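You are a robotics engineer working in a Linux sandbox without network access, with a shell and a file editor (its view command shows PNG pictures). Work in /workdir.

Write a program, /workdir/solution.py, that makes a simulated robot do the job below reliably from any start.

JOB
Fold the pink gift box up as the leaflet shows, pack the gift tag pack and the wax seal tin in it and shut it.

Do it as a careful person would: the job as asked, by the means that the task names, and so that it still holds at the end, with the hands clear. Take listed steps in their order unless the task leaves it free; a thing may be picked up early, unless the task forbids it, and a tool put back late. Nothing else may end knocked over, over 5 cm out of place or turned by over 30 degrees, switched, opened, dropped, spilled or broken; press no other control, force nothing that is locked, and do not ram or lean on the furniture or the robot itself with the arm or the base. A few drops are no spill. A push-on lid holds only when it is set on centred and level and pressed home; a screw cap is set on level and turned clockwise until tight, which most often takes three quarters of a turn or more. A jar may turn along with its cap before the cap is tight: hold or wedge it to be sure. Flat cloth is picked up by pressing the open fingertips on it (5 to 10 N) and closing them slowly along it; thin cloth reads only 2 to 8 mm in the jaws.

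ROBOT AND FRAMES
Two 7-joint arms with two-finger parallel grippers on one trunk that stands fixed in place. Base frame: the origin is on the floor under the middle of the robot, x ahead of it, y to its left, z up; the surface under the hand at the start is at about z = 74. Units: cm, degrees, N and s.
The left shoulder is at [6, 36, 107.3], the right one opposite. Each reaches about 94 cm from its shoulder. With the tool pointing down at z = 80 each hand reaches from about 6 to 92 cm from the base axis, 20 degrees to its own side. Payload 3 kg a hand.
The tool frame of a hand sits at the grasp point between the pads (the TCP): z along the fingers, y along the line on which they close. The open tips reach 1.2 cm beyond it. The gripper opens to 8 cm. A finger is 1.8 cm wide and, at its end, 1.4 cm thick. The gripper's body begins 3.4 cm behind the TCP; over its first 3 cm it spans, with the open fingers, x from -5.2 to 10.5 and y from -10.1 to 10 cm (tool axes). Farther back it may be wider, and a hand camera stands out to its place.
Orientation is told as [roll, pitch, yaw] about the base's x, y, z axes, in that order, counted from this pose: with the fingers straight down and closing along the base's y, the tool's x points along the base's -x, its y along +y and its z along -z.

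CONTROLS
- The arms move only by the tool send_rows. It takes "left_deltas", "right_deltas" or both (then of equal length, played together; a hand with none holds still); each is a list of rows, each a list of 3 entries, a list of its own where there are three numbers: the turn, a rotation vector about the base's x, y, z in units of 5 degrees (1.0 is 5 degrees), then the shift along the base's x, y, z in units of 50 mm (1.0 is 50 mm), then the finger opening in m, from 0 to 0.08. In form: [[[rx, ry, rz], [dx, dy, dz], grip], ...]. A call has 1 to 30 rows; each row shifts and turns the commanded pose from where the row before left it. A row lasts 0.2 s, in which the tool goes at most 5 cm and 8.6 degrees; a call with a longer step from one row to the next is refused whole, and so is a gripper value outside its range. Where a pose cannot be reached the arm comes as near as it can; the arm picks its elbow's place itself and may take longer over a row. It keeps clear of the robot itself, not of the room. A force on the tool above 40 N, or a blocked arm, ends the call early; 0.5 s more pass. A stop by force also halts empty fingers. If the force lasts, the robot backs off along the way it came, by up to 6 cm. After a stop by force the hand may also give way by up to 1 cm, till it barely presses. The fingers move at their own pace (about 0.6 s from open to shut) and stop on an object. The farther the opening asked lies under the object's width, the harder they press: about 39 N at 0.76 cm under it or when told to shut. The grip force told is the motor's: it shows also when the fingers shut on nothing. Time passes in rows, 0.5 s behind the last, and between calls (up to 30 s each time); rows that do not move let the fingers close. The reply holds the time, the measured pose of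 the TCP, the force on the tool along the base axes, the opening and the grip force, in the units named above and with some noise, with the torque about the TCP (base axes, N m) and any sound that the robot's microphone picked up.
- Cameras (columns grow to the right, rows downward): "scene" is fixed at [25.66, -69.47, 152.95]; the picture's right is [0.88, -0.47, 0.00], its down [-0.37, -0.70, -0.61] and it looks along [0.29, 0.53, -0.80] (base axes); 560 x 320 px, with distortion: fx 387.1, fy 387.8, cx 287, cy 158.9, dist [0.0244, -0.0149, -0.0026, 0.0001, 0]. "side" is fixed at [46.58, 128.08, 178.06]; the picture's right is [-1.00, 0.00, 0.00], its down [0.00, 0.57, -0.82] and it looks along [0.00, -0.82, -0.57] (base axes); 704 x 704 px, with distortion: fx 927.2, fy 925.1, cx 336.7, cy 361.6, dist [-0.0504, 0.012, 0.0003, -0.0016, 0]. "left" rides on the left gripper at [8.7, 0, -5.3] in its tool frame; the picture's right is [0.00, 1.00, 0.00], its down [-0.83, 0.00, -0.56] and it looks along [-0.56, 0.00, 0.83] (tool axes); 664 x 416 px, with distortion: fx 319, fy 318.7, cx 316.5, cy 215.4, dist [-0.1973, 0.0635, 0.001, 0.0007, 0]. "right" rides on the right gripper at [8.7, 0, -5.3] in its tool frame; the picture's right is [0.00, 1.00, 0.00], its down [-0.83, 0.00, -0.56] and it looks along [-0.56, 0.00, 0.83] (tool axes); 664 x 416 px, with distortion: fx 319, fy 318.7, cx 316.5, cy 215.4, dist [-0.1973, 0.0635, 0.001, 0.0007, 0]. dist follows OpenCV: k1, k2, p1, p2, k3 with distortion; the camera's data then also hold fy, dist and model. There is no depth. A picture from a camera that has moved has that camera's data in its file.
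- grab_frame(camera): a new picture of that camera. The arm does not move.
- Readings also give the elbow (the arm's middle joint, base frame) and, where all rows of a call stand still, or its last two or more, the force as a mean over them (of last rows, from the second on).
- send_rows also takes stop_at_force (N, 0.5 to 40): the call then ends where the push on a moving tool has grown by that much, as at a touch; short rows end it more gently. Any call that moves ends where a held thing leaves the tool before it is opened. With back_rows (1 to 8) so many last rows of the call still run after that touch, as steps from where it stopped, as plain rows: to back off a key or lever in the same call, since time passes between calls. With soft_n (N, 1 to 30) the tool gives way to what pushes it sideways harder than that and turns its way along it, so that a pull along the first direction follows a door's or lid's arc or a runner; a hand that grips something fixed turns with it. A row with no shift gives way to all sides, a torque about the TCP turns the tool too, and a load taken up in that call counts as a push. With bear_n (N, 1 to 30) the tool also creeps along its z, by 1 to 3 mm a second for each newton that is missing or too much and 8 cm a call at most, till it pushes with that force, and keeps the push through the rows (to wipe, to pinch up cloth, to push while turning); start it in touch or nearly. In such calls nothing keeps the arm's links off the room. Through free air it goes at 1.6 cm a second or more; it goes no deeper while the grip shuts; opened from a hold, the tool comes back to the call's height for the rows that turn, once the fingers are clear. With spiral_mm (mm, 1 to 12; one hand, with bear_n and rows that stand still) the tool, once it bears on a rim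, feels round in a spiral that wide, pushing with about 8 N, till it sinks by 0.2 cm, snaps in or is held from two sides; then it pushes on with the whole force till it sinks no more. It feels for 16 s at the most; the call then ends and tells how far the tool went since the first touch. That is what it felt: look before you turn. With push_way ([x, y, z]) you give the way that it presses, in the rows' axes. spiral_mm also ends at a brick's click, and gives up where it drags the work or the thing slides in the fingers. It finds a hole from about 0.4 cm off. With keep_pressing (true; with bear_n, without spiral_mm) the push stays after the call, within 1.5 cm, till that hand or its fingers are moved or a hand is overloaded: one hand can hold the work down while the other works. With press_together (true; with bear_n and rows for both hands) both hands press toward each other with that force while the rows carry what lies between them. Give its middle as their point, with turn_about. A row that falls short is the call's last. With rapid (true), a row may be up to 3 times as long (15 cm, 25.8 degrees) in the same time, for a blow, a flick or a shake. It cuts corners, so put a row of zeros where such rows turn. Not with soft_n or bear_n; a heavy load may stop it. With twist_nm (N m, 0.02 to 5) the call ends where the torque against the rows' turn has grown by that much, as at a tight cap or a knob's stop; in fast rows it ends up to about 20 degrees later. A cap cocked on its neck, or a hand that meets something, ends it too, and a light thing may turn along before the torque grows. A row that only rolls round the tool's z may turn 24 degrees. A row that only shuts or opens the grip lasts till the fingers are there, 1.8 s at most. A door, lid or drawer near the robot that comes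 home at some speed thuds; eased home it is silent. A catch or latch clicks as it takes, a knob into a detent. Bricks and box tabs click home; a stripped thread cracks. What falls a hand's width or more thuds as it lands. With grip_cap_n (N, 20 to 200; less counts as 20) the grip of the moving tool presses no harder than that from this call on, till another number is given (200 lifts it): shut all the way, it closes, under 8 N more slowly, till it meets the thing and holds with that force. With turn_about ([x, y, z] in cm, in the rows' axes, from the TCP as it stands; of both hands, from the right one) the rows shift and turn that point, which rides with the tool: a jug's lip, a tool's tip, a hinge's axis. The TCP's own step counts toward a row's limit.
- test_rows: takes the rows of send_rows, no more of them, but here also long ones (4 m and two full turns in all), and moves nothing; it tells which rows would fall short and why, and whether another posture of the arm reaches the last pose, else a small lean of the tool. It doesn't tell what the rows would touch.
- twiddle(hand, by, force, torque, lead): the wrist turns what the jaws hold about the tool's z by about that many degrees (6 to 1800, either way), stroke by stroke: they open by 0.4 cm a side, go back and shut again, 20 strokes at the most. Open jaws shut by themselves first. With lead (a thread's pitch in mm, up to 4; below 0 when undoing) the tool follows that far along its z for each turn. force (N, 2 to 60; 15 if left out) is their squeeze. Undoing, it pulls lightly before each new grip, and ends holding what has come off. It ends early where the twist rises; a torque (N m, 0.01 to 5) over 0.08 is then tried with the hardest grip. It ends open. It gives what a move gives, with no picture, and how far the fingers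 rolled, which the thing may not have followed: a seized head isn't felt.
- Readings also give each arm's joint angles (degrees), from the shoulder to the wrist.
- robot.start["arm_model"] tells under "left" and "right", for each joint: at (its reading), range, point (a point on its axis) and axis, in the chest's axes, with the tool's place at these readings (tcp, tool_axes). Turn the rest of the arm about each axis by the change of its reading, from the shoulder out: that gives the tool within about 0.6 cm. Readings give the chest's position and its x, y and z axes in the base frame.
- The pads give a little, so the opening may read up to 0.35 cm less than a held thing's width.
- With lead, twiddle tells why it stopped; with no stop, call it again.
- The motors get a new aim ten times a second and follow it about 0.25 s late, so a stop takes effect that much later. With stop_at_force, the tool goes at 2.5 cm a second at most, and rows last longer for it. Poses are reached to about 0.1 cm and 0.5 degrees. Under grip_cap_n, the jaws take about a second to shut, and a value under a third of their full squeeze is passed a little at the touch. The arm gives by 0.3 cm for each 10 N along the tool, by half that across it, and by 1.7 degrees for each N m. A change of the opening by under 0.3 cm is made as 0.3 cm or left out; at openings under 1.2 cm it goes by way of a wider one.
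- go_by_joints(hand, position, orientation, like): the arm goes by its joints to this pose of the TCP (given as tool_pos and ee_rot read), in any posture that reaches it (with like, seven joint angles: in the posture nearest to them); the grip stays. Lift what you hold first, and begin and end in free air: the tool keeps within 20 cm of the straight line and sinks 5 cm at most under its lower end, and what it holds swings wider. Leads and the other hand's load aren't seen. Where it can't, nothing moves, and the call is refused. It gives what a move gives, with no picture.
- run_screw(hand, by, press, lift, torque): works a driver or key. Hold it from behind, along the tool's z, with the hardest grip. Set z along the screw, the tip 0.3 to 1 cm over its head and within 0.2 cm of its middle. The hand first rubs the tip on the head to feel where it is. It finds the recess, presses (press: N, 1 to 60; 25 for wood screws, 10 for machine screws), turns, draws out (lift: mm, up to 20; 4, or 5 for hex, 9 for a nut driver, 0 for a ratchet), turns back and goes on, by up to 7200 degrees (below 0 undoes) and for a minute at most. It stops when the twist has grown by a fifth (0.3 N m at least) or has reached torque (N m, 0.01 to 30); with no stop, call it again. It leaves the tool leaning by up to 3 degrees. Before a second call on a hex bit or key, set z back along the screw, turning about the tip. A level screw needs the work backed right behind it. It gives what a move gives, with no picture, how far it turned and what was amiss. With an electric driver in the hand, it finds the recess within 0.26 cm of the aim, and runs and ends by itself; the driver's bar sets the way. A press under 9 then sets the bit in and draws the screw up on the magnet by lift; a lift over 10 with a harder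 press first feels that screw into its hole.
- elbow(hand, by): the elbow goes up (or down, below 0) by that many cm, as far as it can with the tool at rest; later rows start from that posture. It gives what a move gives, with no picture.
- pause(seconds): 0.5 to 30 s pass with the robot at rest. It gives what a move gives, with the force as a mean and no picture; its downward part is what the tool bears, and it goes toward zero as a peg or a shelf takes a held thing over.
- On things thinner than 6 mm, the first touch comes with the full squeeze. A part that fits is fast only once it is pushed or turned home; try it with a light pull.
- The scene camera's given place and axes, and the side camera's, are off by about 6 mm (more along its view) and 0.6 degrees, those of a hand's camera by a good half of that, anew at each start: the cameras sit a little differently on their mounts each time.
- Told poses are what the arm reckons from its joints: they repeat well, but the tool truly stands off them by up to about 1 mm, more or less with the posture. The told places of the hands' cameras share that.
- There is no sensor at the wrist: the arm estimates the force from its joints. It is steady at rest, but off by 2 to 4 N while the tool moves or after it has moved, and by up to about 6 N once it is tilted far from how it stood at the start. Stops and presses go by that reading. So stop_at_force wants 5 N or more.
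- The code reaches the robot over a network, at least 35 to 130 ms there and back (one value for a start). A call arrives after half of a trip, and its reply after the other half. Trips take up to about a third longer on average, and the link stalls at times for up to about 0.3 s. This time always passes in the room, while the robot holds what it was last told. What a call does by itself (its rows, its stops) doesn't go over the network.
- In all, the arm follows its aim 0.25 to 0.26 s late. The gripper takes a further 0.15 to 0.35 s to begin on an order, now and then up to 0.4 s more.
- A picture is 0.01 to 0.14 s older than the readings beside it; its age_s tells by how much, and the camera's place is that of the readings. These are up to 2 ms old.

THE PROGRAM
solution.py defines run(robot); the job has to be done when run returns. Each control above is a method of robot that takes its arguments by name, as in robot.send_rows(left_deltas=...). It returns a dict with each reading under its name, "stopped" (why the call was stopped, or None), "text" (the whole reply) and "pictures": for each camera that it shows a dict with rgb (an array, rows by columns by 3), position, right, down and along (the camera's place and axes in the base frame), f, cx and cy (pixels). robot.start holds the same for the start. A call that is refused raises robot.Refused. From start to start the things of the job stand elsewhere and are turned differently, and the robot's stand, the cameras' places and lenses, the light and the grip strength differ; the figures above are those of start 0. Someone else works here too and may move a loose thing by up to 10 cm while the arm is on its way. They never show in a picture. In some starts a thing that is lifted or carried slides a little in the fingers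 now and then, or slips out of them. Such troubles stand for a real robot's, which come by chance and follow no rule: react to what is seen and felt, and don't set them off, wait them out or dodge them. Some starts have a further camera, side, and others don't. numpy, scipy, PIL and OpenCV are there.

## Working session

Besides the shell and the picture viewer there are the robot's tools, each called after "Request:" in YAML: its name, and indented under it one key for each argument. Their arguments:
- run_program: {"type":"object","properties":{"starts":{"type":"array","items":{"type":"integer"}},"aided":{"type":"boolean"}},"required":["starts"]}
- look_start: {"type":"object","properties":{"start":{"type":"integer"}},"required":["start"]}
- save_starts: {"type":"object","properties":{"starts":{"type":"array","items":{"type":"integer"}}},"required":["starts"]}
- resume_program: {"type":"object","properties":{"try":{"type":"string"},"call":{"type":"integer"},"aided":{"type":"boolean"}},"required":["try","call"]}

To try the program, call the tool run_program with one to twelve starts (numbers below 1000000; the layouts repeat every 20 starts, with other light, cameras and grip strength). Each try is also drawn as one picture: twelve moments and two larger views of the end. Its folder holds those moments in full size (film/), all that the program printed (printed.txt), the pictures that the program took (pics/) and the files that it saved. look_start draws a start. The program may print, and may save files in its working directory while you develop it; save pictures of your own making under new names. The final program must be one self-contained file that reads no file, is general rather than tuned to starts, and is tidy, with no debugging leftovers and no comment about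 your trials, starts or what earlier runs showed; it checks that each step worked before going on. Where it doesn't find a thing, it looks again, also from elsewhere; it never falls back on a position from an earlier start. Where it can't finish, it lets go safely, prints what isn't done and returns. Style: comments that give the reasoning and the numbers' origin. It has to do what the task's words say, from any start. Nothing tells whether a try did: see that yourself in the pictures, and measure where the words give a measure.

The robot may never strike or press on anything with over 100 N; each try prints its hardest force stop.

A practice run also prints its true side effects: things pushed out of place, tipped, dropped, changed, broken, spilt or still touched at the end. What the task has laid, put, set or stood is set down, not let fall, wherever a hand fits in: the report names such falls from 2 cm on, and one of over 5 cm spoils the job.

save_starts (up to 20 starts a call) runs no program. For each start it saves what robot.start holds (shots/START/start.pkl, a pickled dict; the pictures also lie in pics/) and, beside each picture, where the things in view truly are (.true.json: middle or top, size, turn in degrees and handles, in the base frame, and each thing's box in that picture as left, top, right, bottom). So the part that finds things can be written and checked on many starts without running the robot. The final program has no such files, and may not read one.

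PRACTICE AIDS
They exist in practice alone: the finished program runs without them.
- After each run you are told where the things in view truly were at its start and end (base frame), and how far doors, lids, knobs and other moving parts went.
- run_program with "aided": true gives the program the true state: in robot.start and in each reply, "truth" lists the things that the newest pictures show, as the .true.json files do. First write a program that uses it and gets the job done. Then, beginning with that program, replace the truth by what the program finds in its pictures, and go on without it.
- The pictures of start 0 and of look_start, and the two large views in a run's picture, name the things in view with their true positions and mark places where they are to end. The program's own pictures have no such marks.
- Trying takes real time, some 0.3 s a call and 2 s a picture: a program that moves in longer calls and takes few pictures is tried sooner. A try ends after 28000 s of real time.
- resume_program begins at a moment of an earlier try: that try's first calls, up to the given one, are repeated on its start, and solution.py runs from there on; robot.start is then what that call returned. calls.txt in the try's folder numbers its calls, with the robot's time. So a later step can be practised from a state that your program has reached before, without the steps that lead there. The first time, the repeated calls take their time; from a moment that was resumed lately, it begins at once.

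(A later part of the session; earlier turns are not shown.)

```bash
cd /workdir; ls; ls src runs; cat mk.sh; cat src/rig.py
```

```text
e.py
fake.py
fk.sh
jl.py
kin.py
lib0.py
lib1.py
lib2.py
mk.sh
mont.py
pics
runs
shots
solution.py
src
start0
tmp
vis.py
runs:
002_start4
003_start4
004_start4
005_start4
006_start4
007_start4
008_start4
009_start4
010_start4
011_start4
012_start4
013_start4
014_start4
015_start4
016_start4
017_start4
018_start4
019_start4
020_start4
021_start4
022_start4
023_start4
024_start4
025_start4
026_start4
027_start4
028_start4
029_start4
030_start4
031_start4
032_start4
033_start4
034_start4
035_start4
036_start4
037_start4
038_start4
039_start4
040_start4
041_start4
042_start4
043_start4
044_start4
045_start4
046_start4
047_start4
048_start4
049_start4
050_start4
051_start4
052_start4

src:
dbg.py
e1.py
e2.py
e3.py
e_full.py
fold.py
rig.py
cat src/rig.py kin.py src/dbg.py src/fold.py "$@" > solution.py
import numpy as np, cv2, pickle
from collections import namedtuple
from scipy.spatial.transform import Rotation

HANDS = ("left", "right")
TABLE = 74.0
DOWN = np.diag([-1.0, 1.0, -1.0])
TIP = 1.25
FINGER = 1.35
Pose = namedtuple("Pose", "pos rot grip")
np.set_printoptions(precision=2, suppress=True)

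def turn(axis, degrees):
    return Rotation.from_euler(axis, degrees, degrees=True).as_matrix()
def sin(a): return np.sin(np.radians(a))
def cos(a): return np.cos(np.radians(a))
def vec(*a): return np.array(a, float)

class Rig:
    def __init__(self, robot):
        self.robot, self.reply, self.tolerant = robot, robot.start, False
        self.told = {h: self.measured(h)._replace(grip=min(8.0, self.reply[h + "_opening"])) for h in HANDS}

    def measured(self, hand):
        rot = Rotation.from_euler("xyz", self.reply[hand + "_ee_rot"], degrees=True).as_matrix() @ DOWN
        return Pose(np.array(self.reply[hand + "_tool_pos"]), rot, self.reply[hand + "_opening"])

    def force(self, hand):
        return np.array(self.reply[hand + "_contact_force"])

    def resync(self, hand):
        self.told[hand] = self.measured(hand)._replace(grip=self.told[hand].grip)

    def play(self, paths, step=4.8, **options):
        rows = {h: [] for h in paths}
        for k in range(max(map(len, paths.values()))):
            legs = {}
            for h, path in paths.items():
                old, new = self.told[h], path[min(k, len(path) - 1)]
                new = Pose(*(o if n is None else n for o, n in zip(old, new)))
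                legs[h] = (Rotation.from_matrix(new.rot @ old.rot.T).as_rotvec(degrees=True), new.pos - old.pos)
                self.told[h] = new
            n = int(np.ceil(max(max(np.linalg.norm(r) / 8.4, np.linalg.norm(d) / step, 1) for r, d in legs.values())))
            for h, (r, d) in legs.items():
                rows[h] += [[(r / n / 5).tolist(), (d / n / 5).tolist(), float(self.told[h].grip) / 100]] * n
        for i in range(0, max(map(len, rows.values())), 30):
            self.reply = self.robot.send_rows(**{h + "_deltas": r[i:i + 30] for h, r in rows.items()}, **options)
            if self.reply["stopped"]:
                if "as was asked" not in self.reply["stopped"]:
                    print("STOP", self.robot.n, self.reply["stopped"][:110])
                    if "limit" in self.reply["stopped"] and not self.tolerant: raise RuntimeError("force")
                for h in paths:
                    self.resync(h)
                return False
        for h in paths:
            e = np.linalg.norm(self.measured(h).pos - self.told[h].pos)
            if e > .5 and np.linalg.norm(self.force(h)) < 8 and "bear_n" not in options: print("  SHORT", self.robot.n, h, round(e, 1), [l[:130] for l in self.reply["text"].split("\n") if "reach" in l])
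        return True

    def move(self, hand, *path, **options):
        return self.play({hand: path}, **options)

    def shift(self, hand, by, **options):
        return self.move(hand, Pose(self.told[hand].pos + by, None, None), **options)

    def grip(self, hand, opening, **options):
        return self.move(hand, Pose(None, None, opening), **options)

    def wait(self, seconds):
        self.reply = self.robot.pause(seconds=seconds)

    def by_joints(self, hand, pose, like):
        rpy = Rotation.from_matrix(pose.rot @ DOWN).as_euler("xyz", degrees=True)
        self.reply = self.robot.go_by_joints(hand=hand, position=pose.pos.tolist(), orientation=rpy.tolist(), like=list(map(float, like)))
        self.resync(hand)

class Frame:
    def __init__(self, x, y, yaw, mirrored=False):
        self.origin, self.yaw = vec(x, y, TABLE), yaw
        self.flip = np.diag([1.0, -1.0 if mirrored else 1.0, 1.0])
        self.axes = turn("z", yaw) @ self.flip
        self.front, self.back = HANDS[::-1] if mirrored else HANDS

    def world(self, point):
        return self.origin + np.asarray(point, float) @ self.axes.T

    def local(self, point):
        return (point - self.origin) @ self.axes

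    def pose(self, point, rot, grip=None, at=(0, 0, TIP)):
        return Pose(self.world(np.asarray(point, float) - rot @ at), self.axes @ rot @ self.flip, grip)
```

```bash
cd /workdir; cat src/fold.py; cat src/dbg.py
```

```text
TO_FRONT = turn("z", -90) @ DOWN
TO_BACK = turn("z", 90) @ DOWN
UP = vec(0, 0, 1)

def hold(rig, box, hand, u, v, rot, force=27, opening=7):
    rig.move(hand, box.pose((u, v, 6), rot, opening), box.pose((u, v, 2.2), rot), box.pose((u, v, 1.2), rot), box.pose((u, v, 0.8), rot))
    rig.move(hand, *[Pose(None, None, None)] * 5, bear_n=force, keep_pressing=True, push_way=[0, 0, -1])
    rig.resync(hand)
    print('hold', rig.force(hand))

class Flap:
    def __init__(self, box, hinge, out, length, rot, grip=0.0):
        self.grip = grip
        self.box, self.hinge, self.out, self.length, self.rot = box, vec(*hinge, 0), vec(*out, 0), length, rot
        self.corner = vec(0, 0, TIP) - np.round(self.out @ rot) * (0.9, FINGER + grip / 2, 0)
    def at(self, d, h, rot=None):
        grip = self.grip
        return self.box.pose(self.hinge + d * self.out + h * UP, self.rot if rot is None else rot, grip, self.corner)
    def edge(self, a, push, below=0.0, **kw):
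        return self.at(self.length * cos(a) + 0.15 * sin(a) - push, max(0, self.length * sin(a) - below), **kw)
    def face(self, a, r, **kw):
        return self.at(r * cos(a) + 0.15 * sin(a), 0.15 + r * sin(a) - 0.15 * cos(a), **kw)

def settle(rig, hand, pose, **options):
    rig.move(hand, pose, **options)
    miss = pose.pos - rig.measured(hand).pos
    if abs(miss[2]) > 0.04:
        rig.shift(hand, miss[2] * UP)

def raise_edge(rig, hand, flap, angles, push=0.65):
    on, d = flap.length - 1.8, flap.length + 0.7
    rig.move(hand, flap.at(on, 6), flap.at(on, 2), flap.at(on, 1), flap.at(on, 0.6), flap.at(on, 0.4), flap.at(on, 0.25), flap.at(on, 0.1), flap.at(on, -0.05))
    low = rig.measured(hand).pos[2] - TABLE - TIP - 0.18
    rig.move(hand, flap.at(on, 0.8), flap.at(d + .3, 0.8), flap.at(d + .3, low + .3), flap.at(d, low + .15))
    settle(rig, hand, flap.at(d, low))
    out = flap.box.axes @ flap.out
    for _ in range(4):
        before = rig.measured(hand).pos
        rig.shift(hand, -1.5 * out, stop_at_force=7, step=0.1)
        print('  touch', round((before - rig.measured(hand).pos) @ out, 2), rig.force(hand))
        if (before - rig.measured(hand).pos) @ out < 0.15 and _: break
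    off = (rig.told[hand].pos - flap.edge(0, 0).pos) @ out + 0.08
    print('edge off', round(off, 2), 'low', round(low, 2), 'h', round(rig.told[hand].pos[2] - 75.25, 2))
    flap.hinge = flap.hinge + off * flap.out + low * UP
    rig.move(hand, flap.edge(0, .6 * push), flap.edge(0, .9 * push), flap.edge(0, .9 * push), *[flap.edge(a, push) for a in angles])

def fold_side(rig, box, s):
    hand = box.back
    hold(rig, box, box.front, -2.2 * s, 4.0, turn("x", -7) @ TO_FRONT)
    flap = Flap(box, (8.15 * s, -6.2), (s, 0), 4.35, TO_BACK)
    raise_edge(rig, hand, flap, (0, 2, 5, 10, 15, 20, 25, 30, 35))
    arc = [flap.edge(a, .15, .8) for a in range(13, 91, 11)] + [flap.face(a, 3.2) for a in (100, 112, 124, 136, 146, 156, 164)]
    rig.move(hand, flap.at(5.2, 2.5), flap.at(5.2, 1), flap.at(5.2, .4), *arc)
    rig.wait(4)
    st(rig, f'side{s}', hand, hand)
    rig.move(hand, flap.face(120, 3.4), flap.face(90, 3.4), flap.at(2.0, 3.3), flap.at(2.0, 6))

def pinch_side(rig, box, hand, s, v, rot, lean=4):
    rot = turn("y", s * lean) @ rot
    at = lambda h, g=None: box.pose((s * (8.15 + h * sin(lean)), v, h), rot, g)
    rig.move(hand, at(6.5, 3.5), at(2.2))
    rig.grip(hand, 0, grip_cap_n=60)

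def release(rig, hand, opening=3.5, up=4.3):
    rig.grip(hand, opening)
    rig.shift(hand, up * UP)

def fold_ear(rig, box, hand, s, e, side_u):
    rot = TO_FRONT if e > 0 else TO_BACK
    def at(a, h=2.3, gap=0.0, r=3.6):
        stand = 0.15 + gap + 0.675 * abs(cos(a)) + 0.9 * abs(sin(a))
        u = side_u - r * sin(a) + stand * cos(a) + 0.675 + 2.25
        v = 7.33 + r * cos(a) + stand * sin(a)
        return box.pose((s * u, e * v, h), rot, 4.5)
    rig.move(hand, at(-35, 6.5, 1.0), at(-35, 2.3, 1.0))
    pinch = box.pose((s * (side_u - .65), e * 5.0, 2.3), rot, 1.8)
    rig.move(hand, *[at(a) for a in range(-30, 151, 15)], pinch._replace(grip=None))
    rig.grip(hand, 1.8)
    rig.wait(2)
    st(rig, f'ear{s}{e}', hand, hand)
    rig.grip(hand, 4.5)
    rig.move(hand, at(150), at(120), at(90), at(75), at(75, 6.5))

def lead(box, v, h, g, tilt, u=1.2):
    return box.pose((u, v, h), turn("x", -tilt) @ DOWN, g, (0, -g / 2 - FINGER, TIP))
def trail(box, v, h, g, tilt, u=1.2):
    return box.pose((u, v, h), turn("x", -tilt) @ DOWN, g, (0, g / 2, TIP))

def lift_front(rig, box, hand):
    flap = Flap(box, (1.2, 7.65), (0, 1), 9.05, DOWN)
    raise_edge(rig, hand, flap, (0, 1, 3, 6, 10, 15, 20, 25, 30, 35, 40), push=.6)
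    off = flap.hinge[1] - 7.65
    def polar(a, r, tilt, below=1.0):
        return lead(box, 7.65 + off + r * cos(a) - below * sin(tilt), r * sin(a) - below * cos(tilt), 0, tilt)
    rig.move(hand, lead(box, 17.5, 4, 0, 0), lead(box, 17.5, 1, 0, 0), lead(box, 17.3, .25, 0, 0))
    path = [polar(8, 8.85, 0), polar(13, 8.75, 3), polar(20, 8.7, 8)] + [polar(a, 8.75, min(22, a / 2.5)) for a in range(30, 101, 10)]
    rig.move(hand, *path[:5]); st(rig, 'l1', hand, hand)
    rig.move(hand, *path[5:]); rig.wait(1); st(rig, 'l2', hand, hand)
    rig.move(hand, polar(75, 9.5, 12), polar(55, 11, 20))
    st(rig, 'l3', hand, hand)

def crease_inner(rig, box, hand):
    def held(fw, wt, iw, g=None, rho=2.1):
        e = lambda a: vec(0, cos(a), sin(a))
        d = fw + wt + iw
        tip = vec(0, 7.65, 0.15) + 4.35 * e(fw) + 0.6 * e(fw + wt) + rho * e(d)
        return box.pose(tip, turn("x", d - 90) @ DOWN, g)
    start, end = vec(50, 8, 4), vec(3, 14, 103)
    rig.move(hand, held(*start, 4, 6.5), held(*start, 4, 4.5), held(*start))
    rig.grip(hand, 0, grip_cap_n=200)
    st(rig, 'c0', hand, hand)
    for k in (.25, .5, .75, 1):
        rig.move(hand, held(*(start + (k - .125) * (end - start))), held(*(start + k * (end - start))))
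        st(rig, f'c{k}', 'side', hand)
    rig.wait(2)
    rig.move(hand, held(20, 8, 65))
    rig.grip(hand, 4.2)
    rig.move(hand, held(20, 8, 65, rho=7))
    st(rig, 'c2', 'side', hand)

def roll_front(rig, box, hand):
    g = 4.2
    rig.move(hand, lead(box, 16, 8, g, 0), lead(box, 16, 4, g, 0))
    path = [lead(box, *p, g, 12) for p in [(13, 4), (11.5, 4.7), (10, 5.5), (8.2, 6.1), (6.4, 6.2), (4.8, 5.8), (3.7, 5.1)]]
    for i in range(0, len(path)):
        if not rig.move(hand, *path[i:i + 1]): return
        st(rig, f'f2{i}', hand, hand)
    for i, p in enumerate([(8.6, 3.4, 3.9, 12), (8.4, 2.7, 3.7, 12), (8.1, 2.0, 3.1, 10), (7.9, 1.7, 2.1, 8), (7.8, 1.8, 1.3, 8), (7.8, 1.8, 0.5, 4), (7.8, 1.3, 0.5, 2)]):
        if not rig.move(hand, trail(box, *p), trail(box, *p)): return
        st(rig, f'f3{i}', hand, hand)
    print(rig.reply['left_opening'])
    rig.grip(hand, 3)
    st(rig, 'f4', hand, hand)
    rig.shift(hand, 6 * UP)


def fold_over(rig, hand, flap, last, name, lean=0):
    L = flap.length
    raise_edge(rig, hand, flap, (1, 3, 6, 10, 15, 20, 25, 30, 35), push=.6)
    st(rig, name + 'a', hand, hand)
    rot = lambda a: Rotation.from_rotvec(np.cross(UP, flap.out) * lean * np.clip((a - 35) / 55, 0, 1), degrees=True).as_matrix() @ flap.rot
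    arc = [flap.edge(a, .15, .7, rot=rot(a)) for a in range(13, 91, 11)] + [flap.face(a, L - 1.1, rot=rot(a)) for a in [*range(100, last - 3, 12), last]]
    rig.move(hand, flap.at(L + .85, 2.5), flap.at(L + .85, 1), flap.at(L + .85, .4), *arc)
    rig.wait(3)
    st(rig, name + 'b', hand, hand)
    rig.move(hand, *[flap.face(a, L - .95, rot=rot(a)) for a in (145, 120, 90) if a < last], flap.at(2.4, L - 1), flap.at(2.4, 6))
    st(rig, name + 'c', hand, hand)

def hold_top(rig, box, hand):
    rot = turn("x", -7) @ TO_FRONT
    rig.move(hand, *[box.pose((0, 7.35, h), rot, 0) for h in (8, 6.2, 5.5, 5.1)])
    rig.move(hand, *[Pose(None, None, None)] * 5, bear_n=20, keep_pressing=True, push_way=[0, 0, -1])
    rig.resync(hand)
    print('hold', rig.force(hand))

def let_go(rig, hand, up=4.5):
    rig.shift(hand, up * UP)
    rig.resync(hand)

def way(a):
    return vec(0, -cos(a), sin(a))
def lid_point(bw, lid, r, off=0.0, u=0.0):
    a = bw + lid
    return vec(u, -7.65, 0.15) + 4.3 * way(bw) + r * way(a) + off * way(a - 90)
def lean(back, rot=DOWN):
    return turn("x", back) @ rot

def on_rim(box, tilt, h=4.62, u=-3.5, v=7.8):
    return box.pose((u, v, h), lean(-tilt, TO_FRONT), 0, (0.3, 0, TIP))

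def hold_rim(rig, box, hand):
    rig.move(hand, *[on_rim(box, 40, h) for h in (8, 6.2, 5.5, 5.1)])
    rig.move(hand, *[Pose(None, None, None)] * 5, bear_n=18, keep_pressing=True, push_way=[0, 0, -1])
    print('hold', rig.force(hand), box.local(rig.measured(hand).pos + rig.measured(hand).rot @ (0.3, 0, TIP)))

def lift_lid(rig, box, hand, fl=69):
    def held(bw, lid, fl, g=None, rho=1.7):
        a = bw + lid + fl
        return box.pose(lid_point(bw, lid, 14.3) + rho * way(a), lean(90 - a), g)
    rig.move(hand, held(0, 0, fl, 3.5, 6), held(0, 0, fl))
    rig.grip(hand, 0, grip_cap_n=200)
    rig.move(hand, *[held(78 * k, 22 * k, fl + (42 - fl) * k) for k in np.linspace(0, 1, 13)[1:]])
    rig.wait(2.5)
    st(rig, 'lift', 'side', hand)
    rig.move(hand, *[held(78 - 36 * k, 22 - 10 * k, 42 + (fl - 42) * k) for k in np.linspace(0, 1, 6)[1:]])
    rig.grip(hand, 4)
    rig.move(hand, held(42, 12, fl, rho=5.5))
    st(rig, 'lift2', 'side', hand)

def push_lid(box, bw, lid, r, back=38, u=3.0):
    return box.pose(lid_point(bw, lid, r, 0.15, u), lean(back, TO_BACK), 0, (-0.9, 0, TIP))

def pivot(pose, at, by):
    return Pose(pose.pos + pose.rot @ at - by @ pose.rot @ at, by @ pose.rot, None)

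def tucker(box, v, h, tilt=15, u=-3.5):
    return box.pose((u, v, h), lean(-tilt, TO_FRONT), 0, (-0.9, 0, TIP))
class Log:
    def __init__(s,robot): s._r=robot; s.start=robot.start; s.Refused=robot.Refused; s.n=0; s.f=open('joints.txt','w')
    def __getattr__(s,k):
        f=getattr(s._r,k)
        def g(**kw):
            r=f(**kw); s.n+=1
            if 'left_joint angles' in r and 'right_joint angles' in r:
                jl,jr=r['left_joint angles'],r['right_joint angles']
                s.f.write(f"{s.n} {k} {r['time_s']} {jl} {jr} {gap(jl,jr,r['left_opening'],r['right_opening'])} F {r['left_contact_force']} {r['right_contact_force']} op {r['left_opening']} {r['right_opening']}\n"); s.f.flush()
                snd=[l for l in r.get('text','').split('\n') if 'sound' in l.lower() or 'click' in l.lower() or 'heard' in l.lower()]
                if snd: print('   SOUND',s.n,snd)
            return r
        return g
AB={'left side':'Ls','right side':'Rs','left front ear':'Lfe','right front ear':'Rfe','front wall':'FW','wall top':'WT','inner wall':'IW','left back ear':'Lbe','right back ear':'Rbe','back wall':'BW','lid':'LID','left lid wing':'Lw','right lid wing':'Rw','lid flap':'FL'}
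TR={}; LAST={}; FAKE=False
def st(rig,n,cam='side',h=None):
    r=rig.robot.grab_frame(camera=cam)
    T={t['name'].replace('pink gift box ',''):t for t in r.get('truth',[])}; TR.update(T); LAST.clear(); LAST.update(T); b=T.get('pink gift box',{})
    if cam in r.get('pictures',{}):
        p=r['pictures'][cam]; pickle.dump(p,open(n+'.pkl','wb')); cv2.imwrite(n+'.png',p['rgb'][:,:,::-1])
    print(f'[{rig.robot.n}|{rig.reply["time_s"]}]',n,(rig.force(h) if h else ''),' '.join(f"{AB[k]}={T[k]['now']:.0f}" for k in AB if k in T and abs(T[k]['now'])>1.5),b.get('centre'),b.get('yaw'),b.get('tilt') or '')
    return T
PIV={'back wall':(0,-7.65),'front wall':(0,7.65),'left side':(8.15,0),'right side':(-8.15,0)}
def truth_frame(T=None,fake=(43,3,0)):
    if FAKE: return Frame(*fake)
    T=T or LAST; b=T['pink gift box']; yaw=b['yaw']-180
    ax=[np.degrees(np.arctan2(*(np.array(T[k]['axis'][:2])[::-1]))) for k in T if 'axis' in T[k] and abs(T[k]['axis'][2])<.02]
    d=[(a-yaw+45)%90-45 for a in ax]; d=[x for x in d if abs(x)<1.2]
    if d: yaw+=np.mean(d)/2
    return Frame(b['centre'][0],b['centre'][1],(yaw+180)%360-180)

def run(robot):
    rig=Rig(Log(robot))
    try: go(rig)
    except RuntimeError as e: print(e); st(rig,'end')
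```

```bash
cd /workdir; for f in src/e_full.py src/e1.py src/e2.py src/e3.py; do echo "#### $f"; cat $f; done; echo '#### 018'; sed -n '/^def go/,$p' runs/018_start4/solution.py | head -60; cat kin.py; cat fake.py; cat fk.sh; cat vis.py; cat mont.py
```

```text
#### src/e_full.py
def go(rig):
    st(rig,'s0')
    b=truth_frame(fake=(47.8,-7.8,0)); box=Frame(43,3,0)
    rig.play({'left':[b.pose((2,10,10),TO_FRONT,7)],'right':[b.pose((-14,-8,8),TO_BACK,0)]})
    fold_side(rig,b,-1)
    if LAST.get('right side',{'now':99})['now']<60: return
    rig.play({'left':[b.pose((2,5,6),TO_FRONT),b.pose((2,25,10),TO_FRONT)],'right':[b.pose((-8.3,-5,6),TO_BACK,3.5)]})
    st(rig,'s1')
    rig.move('right',b.pose((-8.3,-5,2.2),TO_BACK)); rig.grip('right',0,grip_cap_n=40)
    rig.move('right',box.pose((-8.15,-5,2.2),TO_BACK),step=2); rig.grip('right',3.5)
    rig.move('right',box.pose((-8.15,-5,6.5),TO_BACK),box.pose((14,-8,6.5),TO_BACK,0))
    st(rig,'s2'); box=truth_frame()
    fold_side(rig,box,1)
    rig.play({'left':[box.pose((0,4,6.5),TO_FRONT),box.pose((12,11,6.5),TO_FRONT,4.5)],'right':[box.pose((8,-7,6.5),TO_BACK,3.5)]})
    st(rig,'s3'); box=truth_frame()
    for s in (1,-1):
        pinch_side(rig,box,'right',s,-6.3,TO_BACK)
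        fold_ear(rig,box,'left',s,1,8.3)
        release(rig,'right')
    st(rig,'s4'); box=truth_frame()
    rig.move('left',box.pose((1,20,8),DOWN,4.2))
    hold(rig,box,'right',-3.6,-4.7,turn('x',7)@TO_BACK,opening=3.6)
    roll_front(rig,box,'left')
    st(rig,'f5')
#### src/e1.py
def go(rig):
    st(rig,'s4'); box=truth_frame()
    rig.move('left',box.pose((1,20,8),DOWN,0))
    hold(rig,box,'right',0,-4.7,turn('x',7)@TO_BACK)
    lift_front(rig,box,'left')
    rig.move('right',box.pose((0,-4.5,6),None or turn('x',7)@TO_BACK),box.pose((0,-22,8),turn('x',15)@TO_BACK,3.6))
    crease_inner(rig,box,'left')
#### src/e2.py
def go(rig):
    st(rig,'s7'); box=Frame(44.05,18.65,.5)
    for h in HANDS: rig.told[h]=rig.told[h]._replace(grip=0)
    rig.shift('left',vec(0,.6,1.2)); rig.shift('left',vec(0,1.5,0)); rig.resync('left')
    rig.move('left',tucker(box,9,5.8,30))
    rig.move('right',push_lid(box,90,69,11.7,35))
    st(rig,'a','side','right')
    for v,h in [(8.2,5.6),(7.5,5.4),(6.8,5.3),(6.2,5.3),(5.9,5.3)]:
        rig.move('left',tucker(box,v,h))
        st(rig,f'r{v}','side','left')
    for lid in (72,75,78):
        rig.move('right',push_lid(box,90,lid,11.7,30))
        st(rig,f'l{lid}','side','right')
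        if rig.force('right')[2]>14: return
    rig.move('left',tucker(box,9,5.6),tucker(box,14,10))
    st(rig,'m','side','right')
    for lid in (82,86,89,91):
        rig.move('right',push_lid(box,90,lid,11.7,10))
        st(rig,f'l{lid}','side','right')
    rig.wait(3)
    rig.shift('right',5*UP); st(rig,'e1'); rig.wait(8); st(rig,'e2')
#### src/e3.py
def go(rig):
    rig.told['right']=rig.told['right']._replace(grip=0)
    p0=rig.measured('right').pos.copy()
    st(rig,'a0','right','right')
    for dy,dz in [(.2,0),(.4,0),(.6,0),(.8,0),(.8,.1),(.8,.2),(.8,.35),(.85,.6)]:
        rig.move('right',Pose(p0+vec(0,dy,dz),None,None))
        print(rig.measured('right').pos-p0,rig.reply['right_ee_rot'],end=' ')
        st(rig,'a','side','right')
#### 018
import numpy as np
from scipy.spatial.transform import Rotation as Rot
DH=[(0,33.3,0),(0,0,-90),(0,31.6,90),(8.25,0,90),(-8.25,38.4,-90),(0,0,90),(8.8,0,90)]
MIR=np.diag([1.,-1,1])
QLO=np.array([-164,-99,-164,6,-164,-33,-209.]); QHI=np.array([164,99,164,174,164,179,119.])
def frames(r):
    q=np.radians([r[0],r[1],r[2],-r[3],r[4],180-r[5],r[6]+45])
    T=np.eye(4); T[:3,3]=[6,-36,74]; out=[]
    for (a,d,al),t in zip(DH,q):
        ca,sa,c,s=np.cos(np.radians(al)),np.sin(np.radians(al)),np.cos(t),np.sin(t)
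        T=T@np.array([[c,-s,0,a],[s*ca,c*ca,-sa,-d*sa],[s*sa,c*sa,ca,d*ca],[0,0,0,1]]); out.append(T)
    c,s=np.cos(np.radians(135)),np.sin(np.radians(135))
    out.append(T@np.array([[c,-s,0,0],[s,c,0,0],[0,0,1,20.7],[0,0,0,1]]))
    return out
SG=np.array([1,1,1,-1,1,-1,1.])
def ik(h,p,R,r,it=40):
    p=np.array(p,float)
    if h=='left': p=MIR@p; R=MIR@R@MIR
    r=np.array(r,float)
    for _ in range(it):
        F=frames(r); T=F[-1]
        e=np.r_[p-T[:3,3],20*Rot.from_matrix(R@T[:3,:3].T).as_rotvec()]
        if np.linalg.norm(e)<.02: break
        J=np.array([np.r_[np.cross(f[:3,2],T[:3,3]-f[:3,3]),20*f[:3,2]]*s for f,s in zip(F,SG)]).T
        e*=min(1,6/np.linalg.norm(e))
        W=np.array([1,1,.1,1,1,1,1]); r=np.clip(r+np.degrees(W*(J.T@np.linalg.solve((J*W)@J.T+.5*np.eye(6),e))),QLO,QHI)
    return r,np.linalg.norm(e)
def line(a,b,r,n): return [(*p,r) for p in np.linspace(a,b,n)]
SPH={2:line((0,0,-10),(0,0,-6),6,2)+line((8.25,2,0),(8.25,6,0),5.6,2)+[(4,3,-3,6)],
   3:line((0,0,2),(0,0,6),5.6,2)+line((-8.25,6,0),(-8.25,9.5,0),6,2)+[(-4,3,3,6)],
   4:line((0,0,-23),(0,3,-18),5.5,2)+line((0,7,-14),(0,9.5,-5),3.6,4)+[(0,4,0,5.4),(0,8,0,5)],
   5:[(0,0,0,5.2),(4.4,0,0.5,5)]+line((8.8,-1,0),(8.8,4,0),4.6,3),
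   6:[(0,0,6.5,4.6),(3.5,3.5,8,2.5),(5.5,5.5,8.5,2.2)],
   7:line((0,-8,-5.7),(0,8,-5.7),2.5,7)+line((0,-8,-8),(0,8,-8),2.5,7)+[(-3.7,0,-5.5,2.3),(-3.7,0,-7.3,2.3),(8.9,0,-6.2,2.5),(4,0,-8.3,1),(6,0,-7.5,1)]}
def spheres(h,r,g=0):
    F=frames(r); out=[]; names=[]
    for k,L in SPH.items():
        if k==7: L=L+[(0,s*(g/2+.7),.4,1.2) for s in(-1,1)]+[(0,s*(g/2+1.6),-1.8,1.5) for s in(-1,1)]
        L=np.array(L); out.append(np.c_[L[:,:3]@F[k][:3,:3].T+F[k][:3,3],L[:,3]]); names+=[(k+1,i) for i in range(len(L))]
    S=np.vstack(out)
    if h=='left': S[:,1]*=-1
    return S,names
def gap(rl,rr,gl=0,gr=0):
    A,na=spheres('left',rl,gl); Bs,nb=spheres('right',rr,gr)
    D=np.linalg.norm(A[:,None,:3]-Bs[None,:,:3],axis=2)-A[:,None,3]-Bs[None,:,3]
    i,j=np.unravel_index(D.argmin(),D.shape); return round(float(D[i,j]),1),na[i],nb[j]
HOME=[10,0,5,130,0,48,12]
def check(pl,Rl,pr,Rr,gl=0,gr=0):
    rl,el=ik('left',pl,Rl,HOME,200); rr,er=ik('right',pr,Rr,HOME,200)
    return gap(rl,rr,gl,gr),rl.round(),rr.round(),round(el,2),round(er,2)
def swivel(q,F=None):
    F=F or frames(q); S=F[1][:3,3]; E=F[3][:3,3]; W=F[4][:3,3]; a=(W-S)/np.linalg.norm(W-S); up=np.array([0,0,1.])-a*a[2]; up/=np.linalg.norm(up)
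    e=E-S; return np.degrees(np.arctan2(e@np.cross(a,up),e@up))
def iks(h,p,R,r,sw,it=40):
    p=np.array(p,float)
    if h=='left': p=MIR@p; R=MIR@R@MIR
    r=np.array(r,float)
    for _ in range(it):
        F=frames(r); T=F[-1]; s0=swivel(r,F)
        e=np.r_[p-T[:3,3],20*Rot.from_matrix(R@T[:3,:3].T).as_rotvec(),.02*(sw-s0)]
        if np.linalg.norm(e)<.02: break
        J=np.array([np.r_[np.cross(f[:3,2],T[:3,3]-f[:3,3]),20*f[:3,2]]*s for f,s in zip(F,SG)]).T
        J=np.vstack([J,[.02*(swivel(r+.1*np.eye(7)[i])-s0)/np.radians(.1) if i<4 else 0 for i in range(7)]])
        e*=min(1,6/np.linalg.norm(e))
        r=np.clip(r+np.degrees(J.T@np.linalg.solve(J@J.T+.05*np.eye(7),e)),QLO,QHI)
    return r,np.linalg.norm(e[:6])
"""Kinematic dry run: python fake.py [start | runfolder:call]; reports the least gap between the arms for each call."""
import sys,os,pickle,json,numpy as np
sys.path.insert(0,'/workdir')
import kin
from scipy.spatial.transform import Rotation as Rot
R0=np.diag([-1.,1,-1])
class Fake:
    class Refused(Exception): pass
    def __init__(s,start,joints=None):
        st=pickle.load(open(f'/workdir/shots/{start}/start.pkl','rb'))
        s.truth=json.load(open(f'/workdir/shots/{start}/pics/000_side.true.json'))['things']
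        s.q={h:np.array(joints[i] if joints else st[h+'_joint angles']) for i,h in enumerate(('left','right'))}; s.g={h:8. for h in s.q}; s.t=0; s.n=0; s.P={}
        for h in s.q:
            T=kin.frames(s.q[h])[-1]; M=kin.MIR if h=='left' else np.eye(3); s.P[h]=(M@T[:3,3],M@T[:3,:3]@M)
        s.sw={h:kin.swivel(s.q[h]) for h in s.q}; s.start=s.rep()
    def rep(s,stopped=None):
        d={'time_s':round(s.t,1),'stopped':stopped,'text':'','pictures':{},'truth':s.truth}
        for h in s.q:
            d[h+'_tool_pos']=list(s.P[h][0]); d[h+'_ee_rot']=list(Rot.from_matrix(s.P[h][1]@R0).as_euler('xyz',degrees=True))
            d[h+'_opening']=s.g[h]; d[h+'_contact_force']=[0,0,0]; d[h+'_joint angles']=[round(float(x),1) for x in s.q[h]]
        return d
    def send_rows(s,left_deltas=None,right_deltas=None,**kw):
        D={h:r for h,r in(('left',left_deltas),('right',right_deltas)) if r}; n=len(next(iter(D.values()))); assert n<=30; s.n+=1
        worst=(99,); err=0; stop=None
        if 'stop_at_force' in kw and getattr(s,'touched',False): s.t+=1; return s.rep('as was asked')
        s.touched='stop_at_force' in kw
        for i in range(n):
            for h,r in D.items():
                assert np.linalg.norm(r[i][0])*5<=8.6 and np.linalg.norm(r[i][1])<=1 and 0<=r[i][2]<=.08
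                p,R=s.P[h]; s.P[h]=(p+5*np.array(r[i][1]),Rot.from_rotvec(5*np.array(r[i][0]),degrees=True).as_matrix()@R); s.g[h]=r[i][2]*100
                s.q[h],e=kin.iks(h,*s.P[h],s.q[h],s.sw[h]); err=max(err,e)
            worst=min(worst,kin.gap(s.q['left'],s.q['right'],s.g['left'],s.g['right'])); s.t+=.2
            if 'stop_at_force' in kw and i>=n*.45: stop='as was asked'; break
        if 'bear_n' in kw:
            for h in D: s.P[h][0][2]=min(s.P[h][0][2],75.6)
        s.t+=.6
        if worst[0]<2.5 or err>.1: print(f'      call {s.n} {list(D)} gap {worst} ikerr {err:.2f}')
        return s.rep(stop)
    def go_by_joints(s,hand,position,orientation,like):
        s.n+=1; s.P[hand]=(np.array(position),Rot.from_euler('xyz',orientation,degrees=True).as_matrix()@R0); s.q[hand],e=kin.ik(hand,*s.P[hand],like,200); s.t+=2; return s.rep()
    def elbow(s,hand,by):
        s.n+=1; z=kin.frames(s.q[hand])[3][2,3]+by
        while kin.frames(s.q[hand])[3][2,3]>z and s.sw[hand]<80:
            s.sw[hand]+=2; s.q[hand],e=kin.iks(hand,*s.P[hand],s.q[hand],s.sw[hand])
        print('swivel',hand,s.sw[hand]); s.t+=2; return s.rep()
    def pause(s,seconds): s.n+=1; s.t+=seconds; return s.rep()
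    def grab_frame(s,camera): s.n+=1; return s.rep()
if __name__=='__main__':
    os.chdir('/workdir/tmp'); ns={}; exec(open('/workdir/solution.py').read(),ns)
    ns['FAKE']=True
    J=json.loads(sys.argv[2]) if len(sys.argv)>2 else None
    f=Fake(int(sys.argv[1]),J); ns['run'](f); print('time',f.t)
#!/bin/sh
# sh fk.sh RUN N : dry run from the joints of that run's logged call N
python fake.py 4 "$(grep "^$2 " runs/$1*/joints.txt | grep -o '\[[^]]*\]' | head -2 | paste -sd, | sed 's/.*/[&]/')" | grep -v '^\['
import numpy as np, cv2, pickle, json
def project(pic,P):
    P=np.asarray(P,float); d=P-np.asarray(pic['position'])
    z=d@np.asarray(pic['along']); x=d@np.asarray(pic['right'])/z; y=d@np.asarray(pic['down'])/z
    k1,k2,p1,p2,k3=pic.get('dist',[0]*5); r2=x*x+y*y; f=1+k1*r2+k2*r2*r2+k3*r2**3
    xd=x*f+2*p1*x*y+p2*(r2+2*x*x); yd=y*f+p1*(r2+2*y*y)+2*p2*x*y
    return np.stack([pic['f']*xd+pic['cx'],pic.get('fy',pic['f'])*yd+pic['cy']],-1)
def ortho(pic,c,yaw,xr,yr,z,res):
    # image columns along local y, rows along local x
    xs=np.arange(xr[0],xr[1],res); ys=np.arange(yr[0],yr[1],res)
    Y,X=np.meshgrid(ys,xs); a=np.radians(yaw)
    P=np.stack([c[0]+X*np.cos(a)-Y*np.sin(a),c[1]+X*np.sin(a)+Y*np.cos(a),np.full_like(X,z)],-1)
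    uv=project(pic,P).astype(np.float32)
    return cv2.remap(np.ascontiguousarray(pic['rgb'][:,:,::-1]),uv[...,0],uv[...,1],cv2.INTER_CUBIC)
def grid(im,xr,yr,res):
    im=im.copy()
    for x in range(int(np.ceil(xr[0])),int(xr[1])+1):
        r=int(round((x-xr[0])/res)); cv2.line(im,(0,r),(12,r),(0,0,0),1); cv2.putText(im,str(x),(14,r+4),0,.4,(0,0,0))
        for y in range(int(np.ceil(yr[0])),int(yr[1])+1): cv2.circle(im,(int(round((y-yr[0])/res)),r),1,(255,0,0),-1)
    for y in range(int(np.ceil(yr[0])),int(yr[1])+1):
        c=int(round((y-yr[0])/res)); cv2.line(im,(c,0),(c,12),(0,0,0),1); cv2.putText(im,str(y),(c-6,24),0,.4,(0,0,0))
    return im
import sys,cv2,numpy as np,glob
run=glob.glob(f'/workdir/runs/{sys.argv[1]}*')[0]; names=sys.argv[2].split(','); 
crop=list(map(int,sys.argv[3].split(','))) if len(sys.argv)>3 and sys.argv[3]!='-' else None; sc=float(sys.argv[4]) if len(sys.argv)>4 else 1; cols=int(sys.argv[5]) if len(sys.argv)>5 else 2
ims=[]
for n in names:
    i=cv2.imread(f'{run}/{n}.png')
    if crop: i=i[crop[1]:crop[3],crop[0]:crop[2]]
    i=cv2.resize(i,None,fx=sc,fy=sc,interpolation=cv2.INTER_CUBIC); cv2.putText(i,n,(4,14),0,.5,(255,255,255),2); cv2.putText(i,n,(4,14),0,.5,(0,0,0),1); ims.append(i)
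H=max(i.shape[0] for i in ims); W=max(i.shape[1] for i in ims)
ims=[cv2.copyMakeBorder(i,0,H-i.shape[0],0,W-i.shape[1],0) for i in ims]
while len(ims)%cols: ims.append(np.zeros_like(ims[0]))
cv2.imwrite('/workdir/tmp/o.png',np.vstack([np.hstack(ims[k:k+cols]) for k in range(0,len(ims),cols)]))
```

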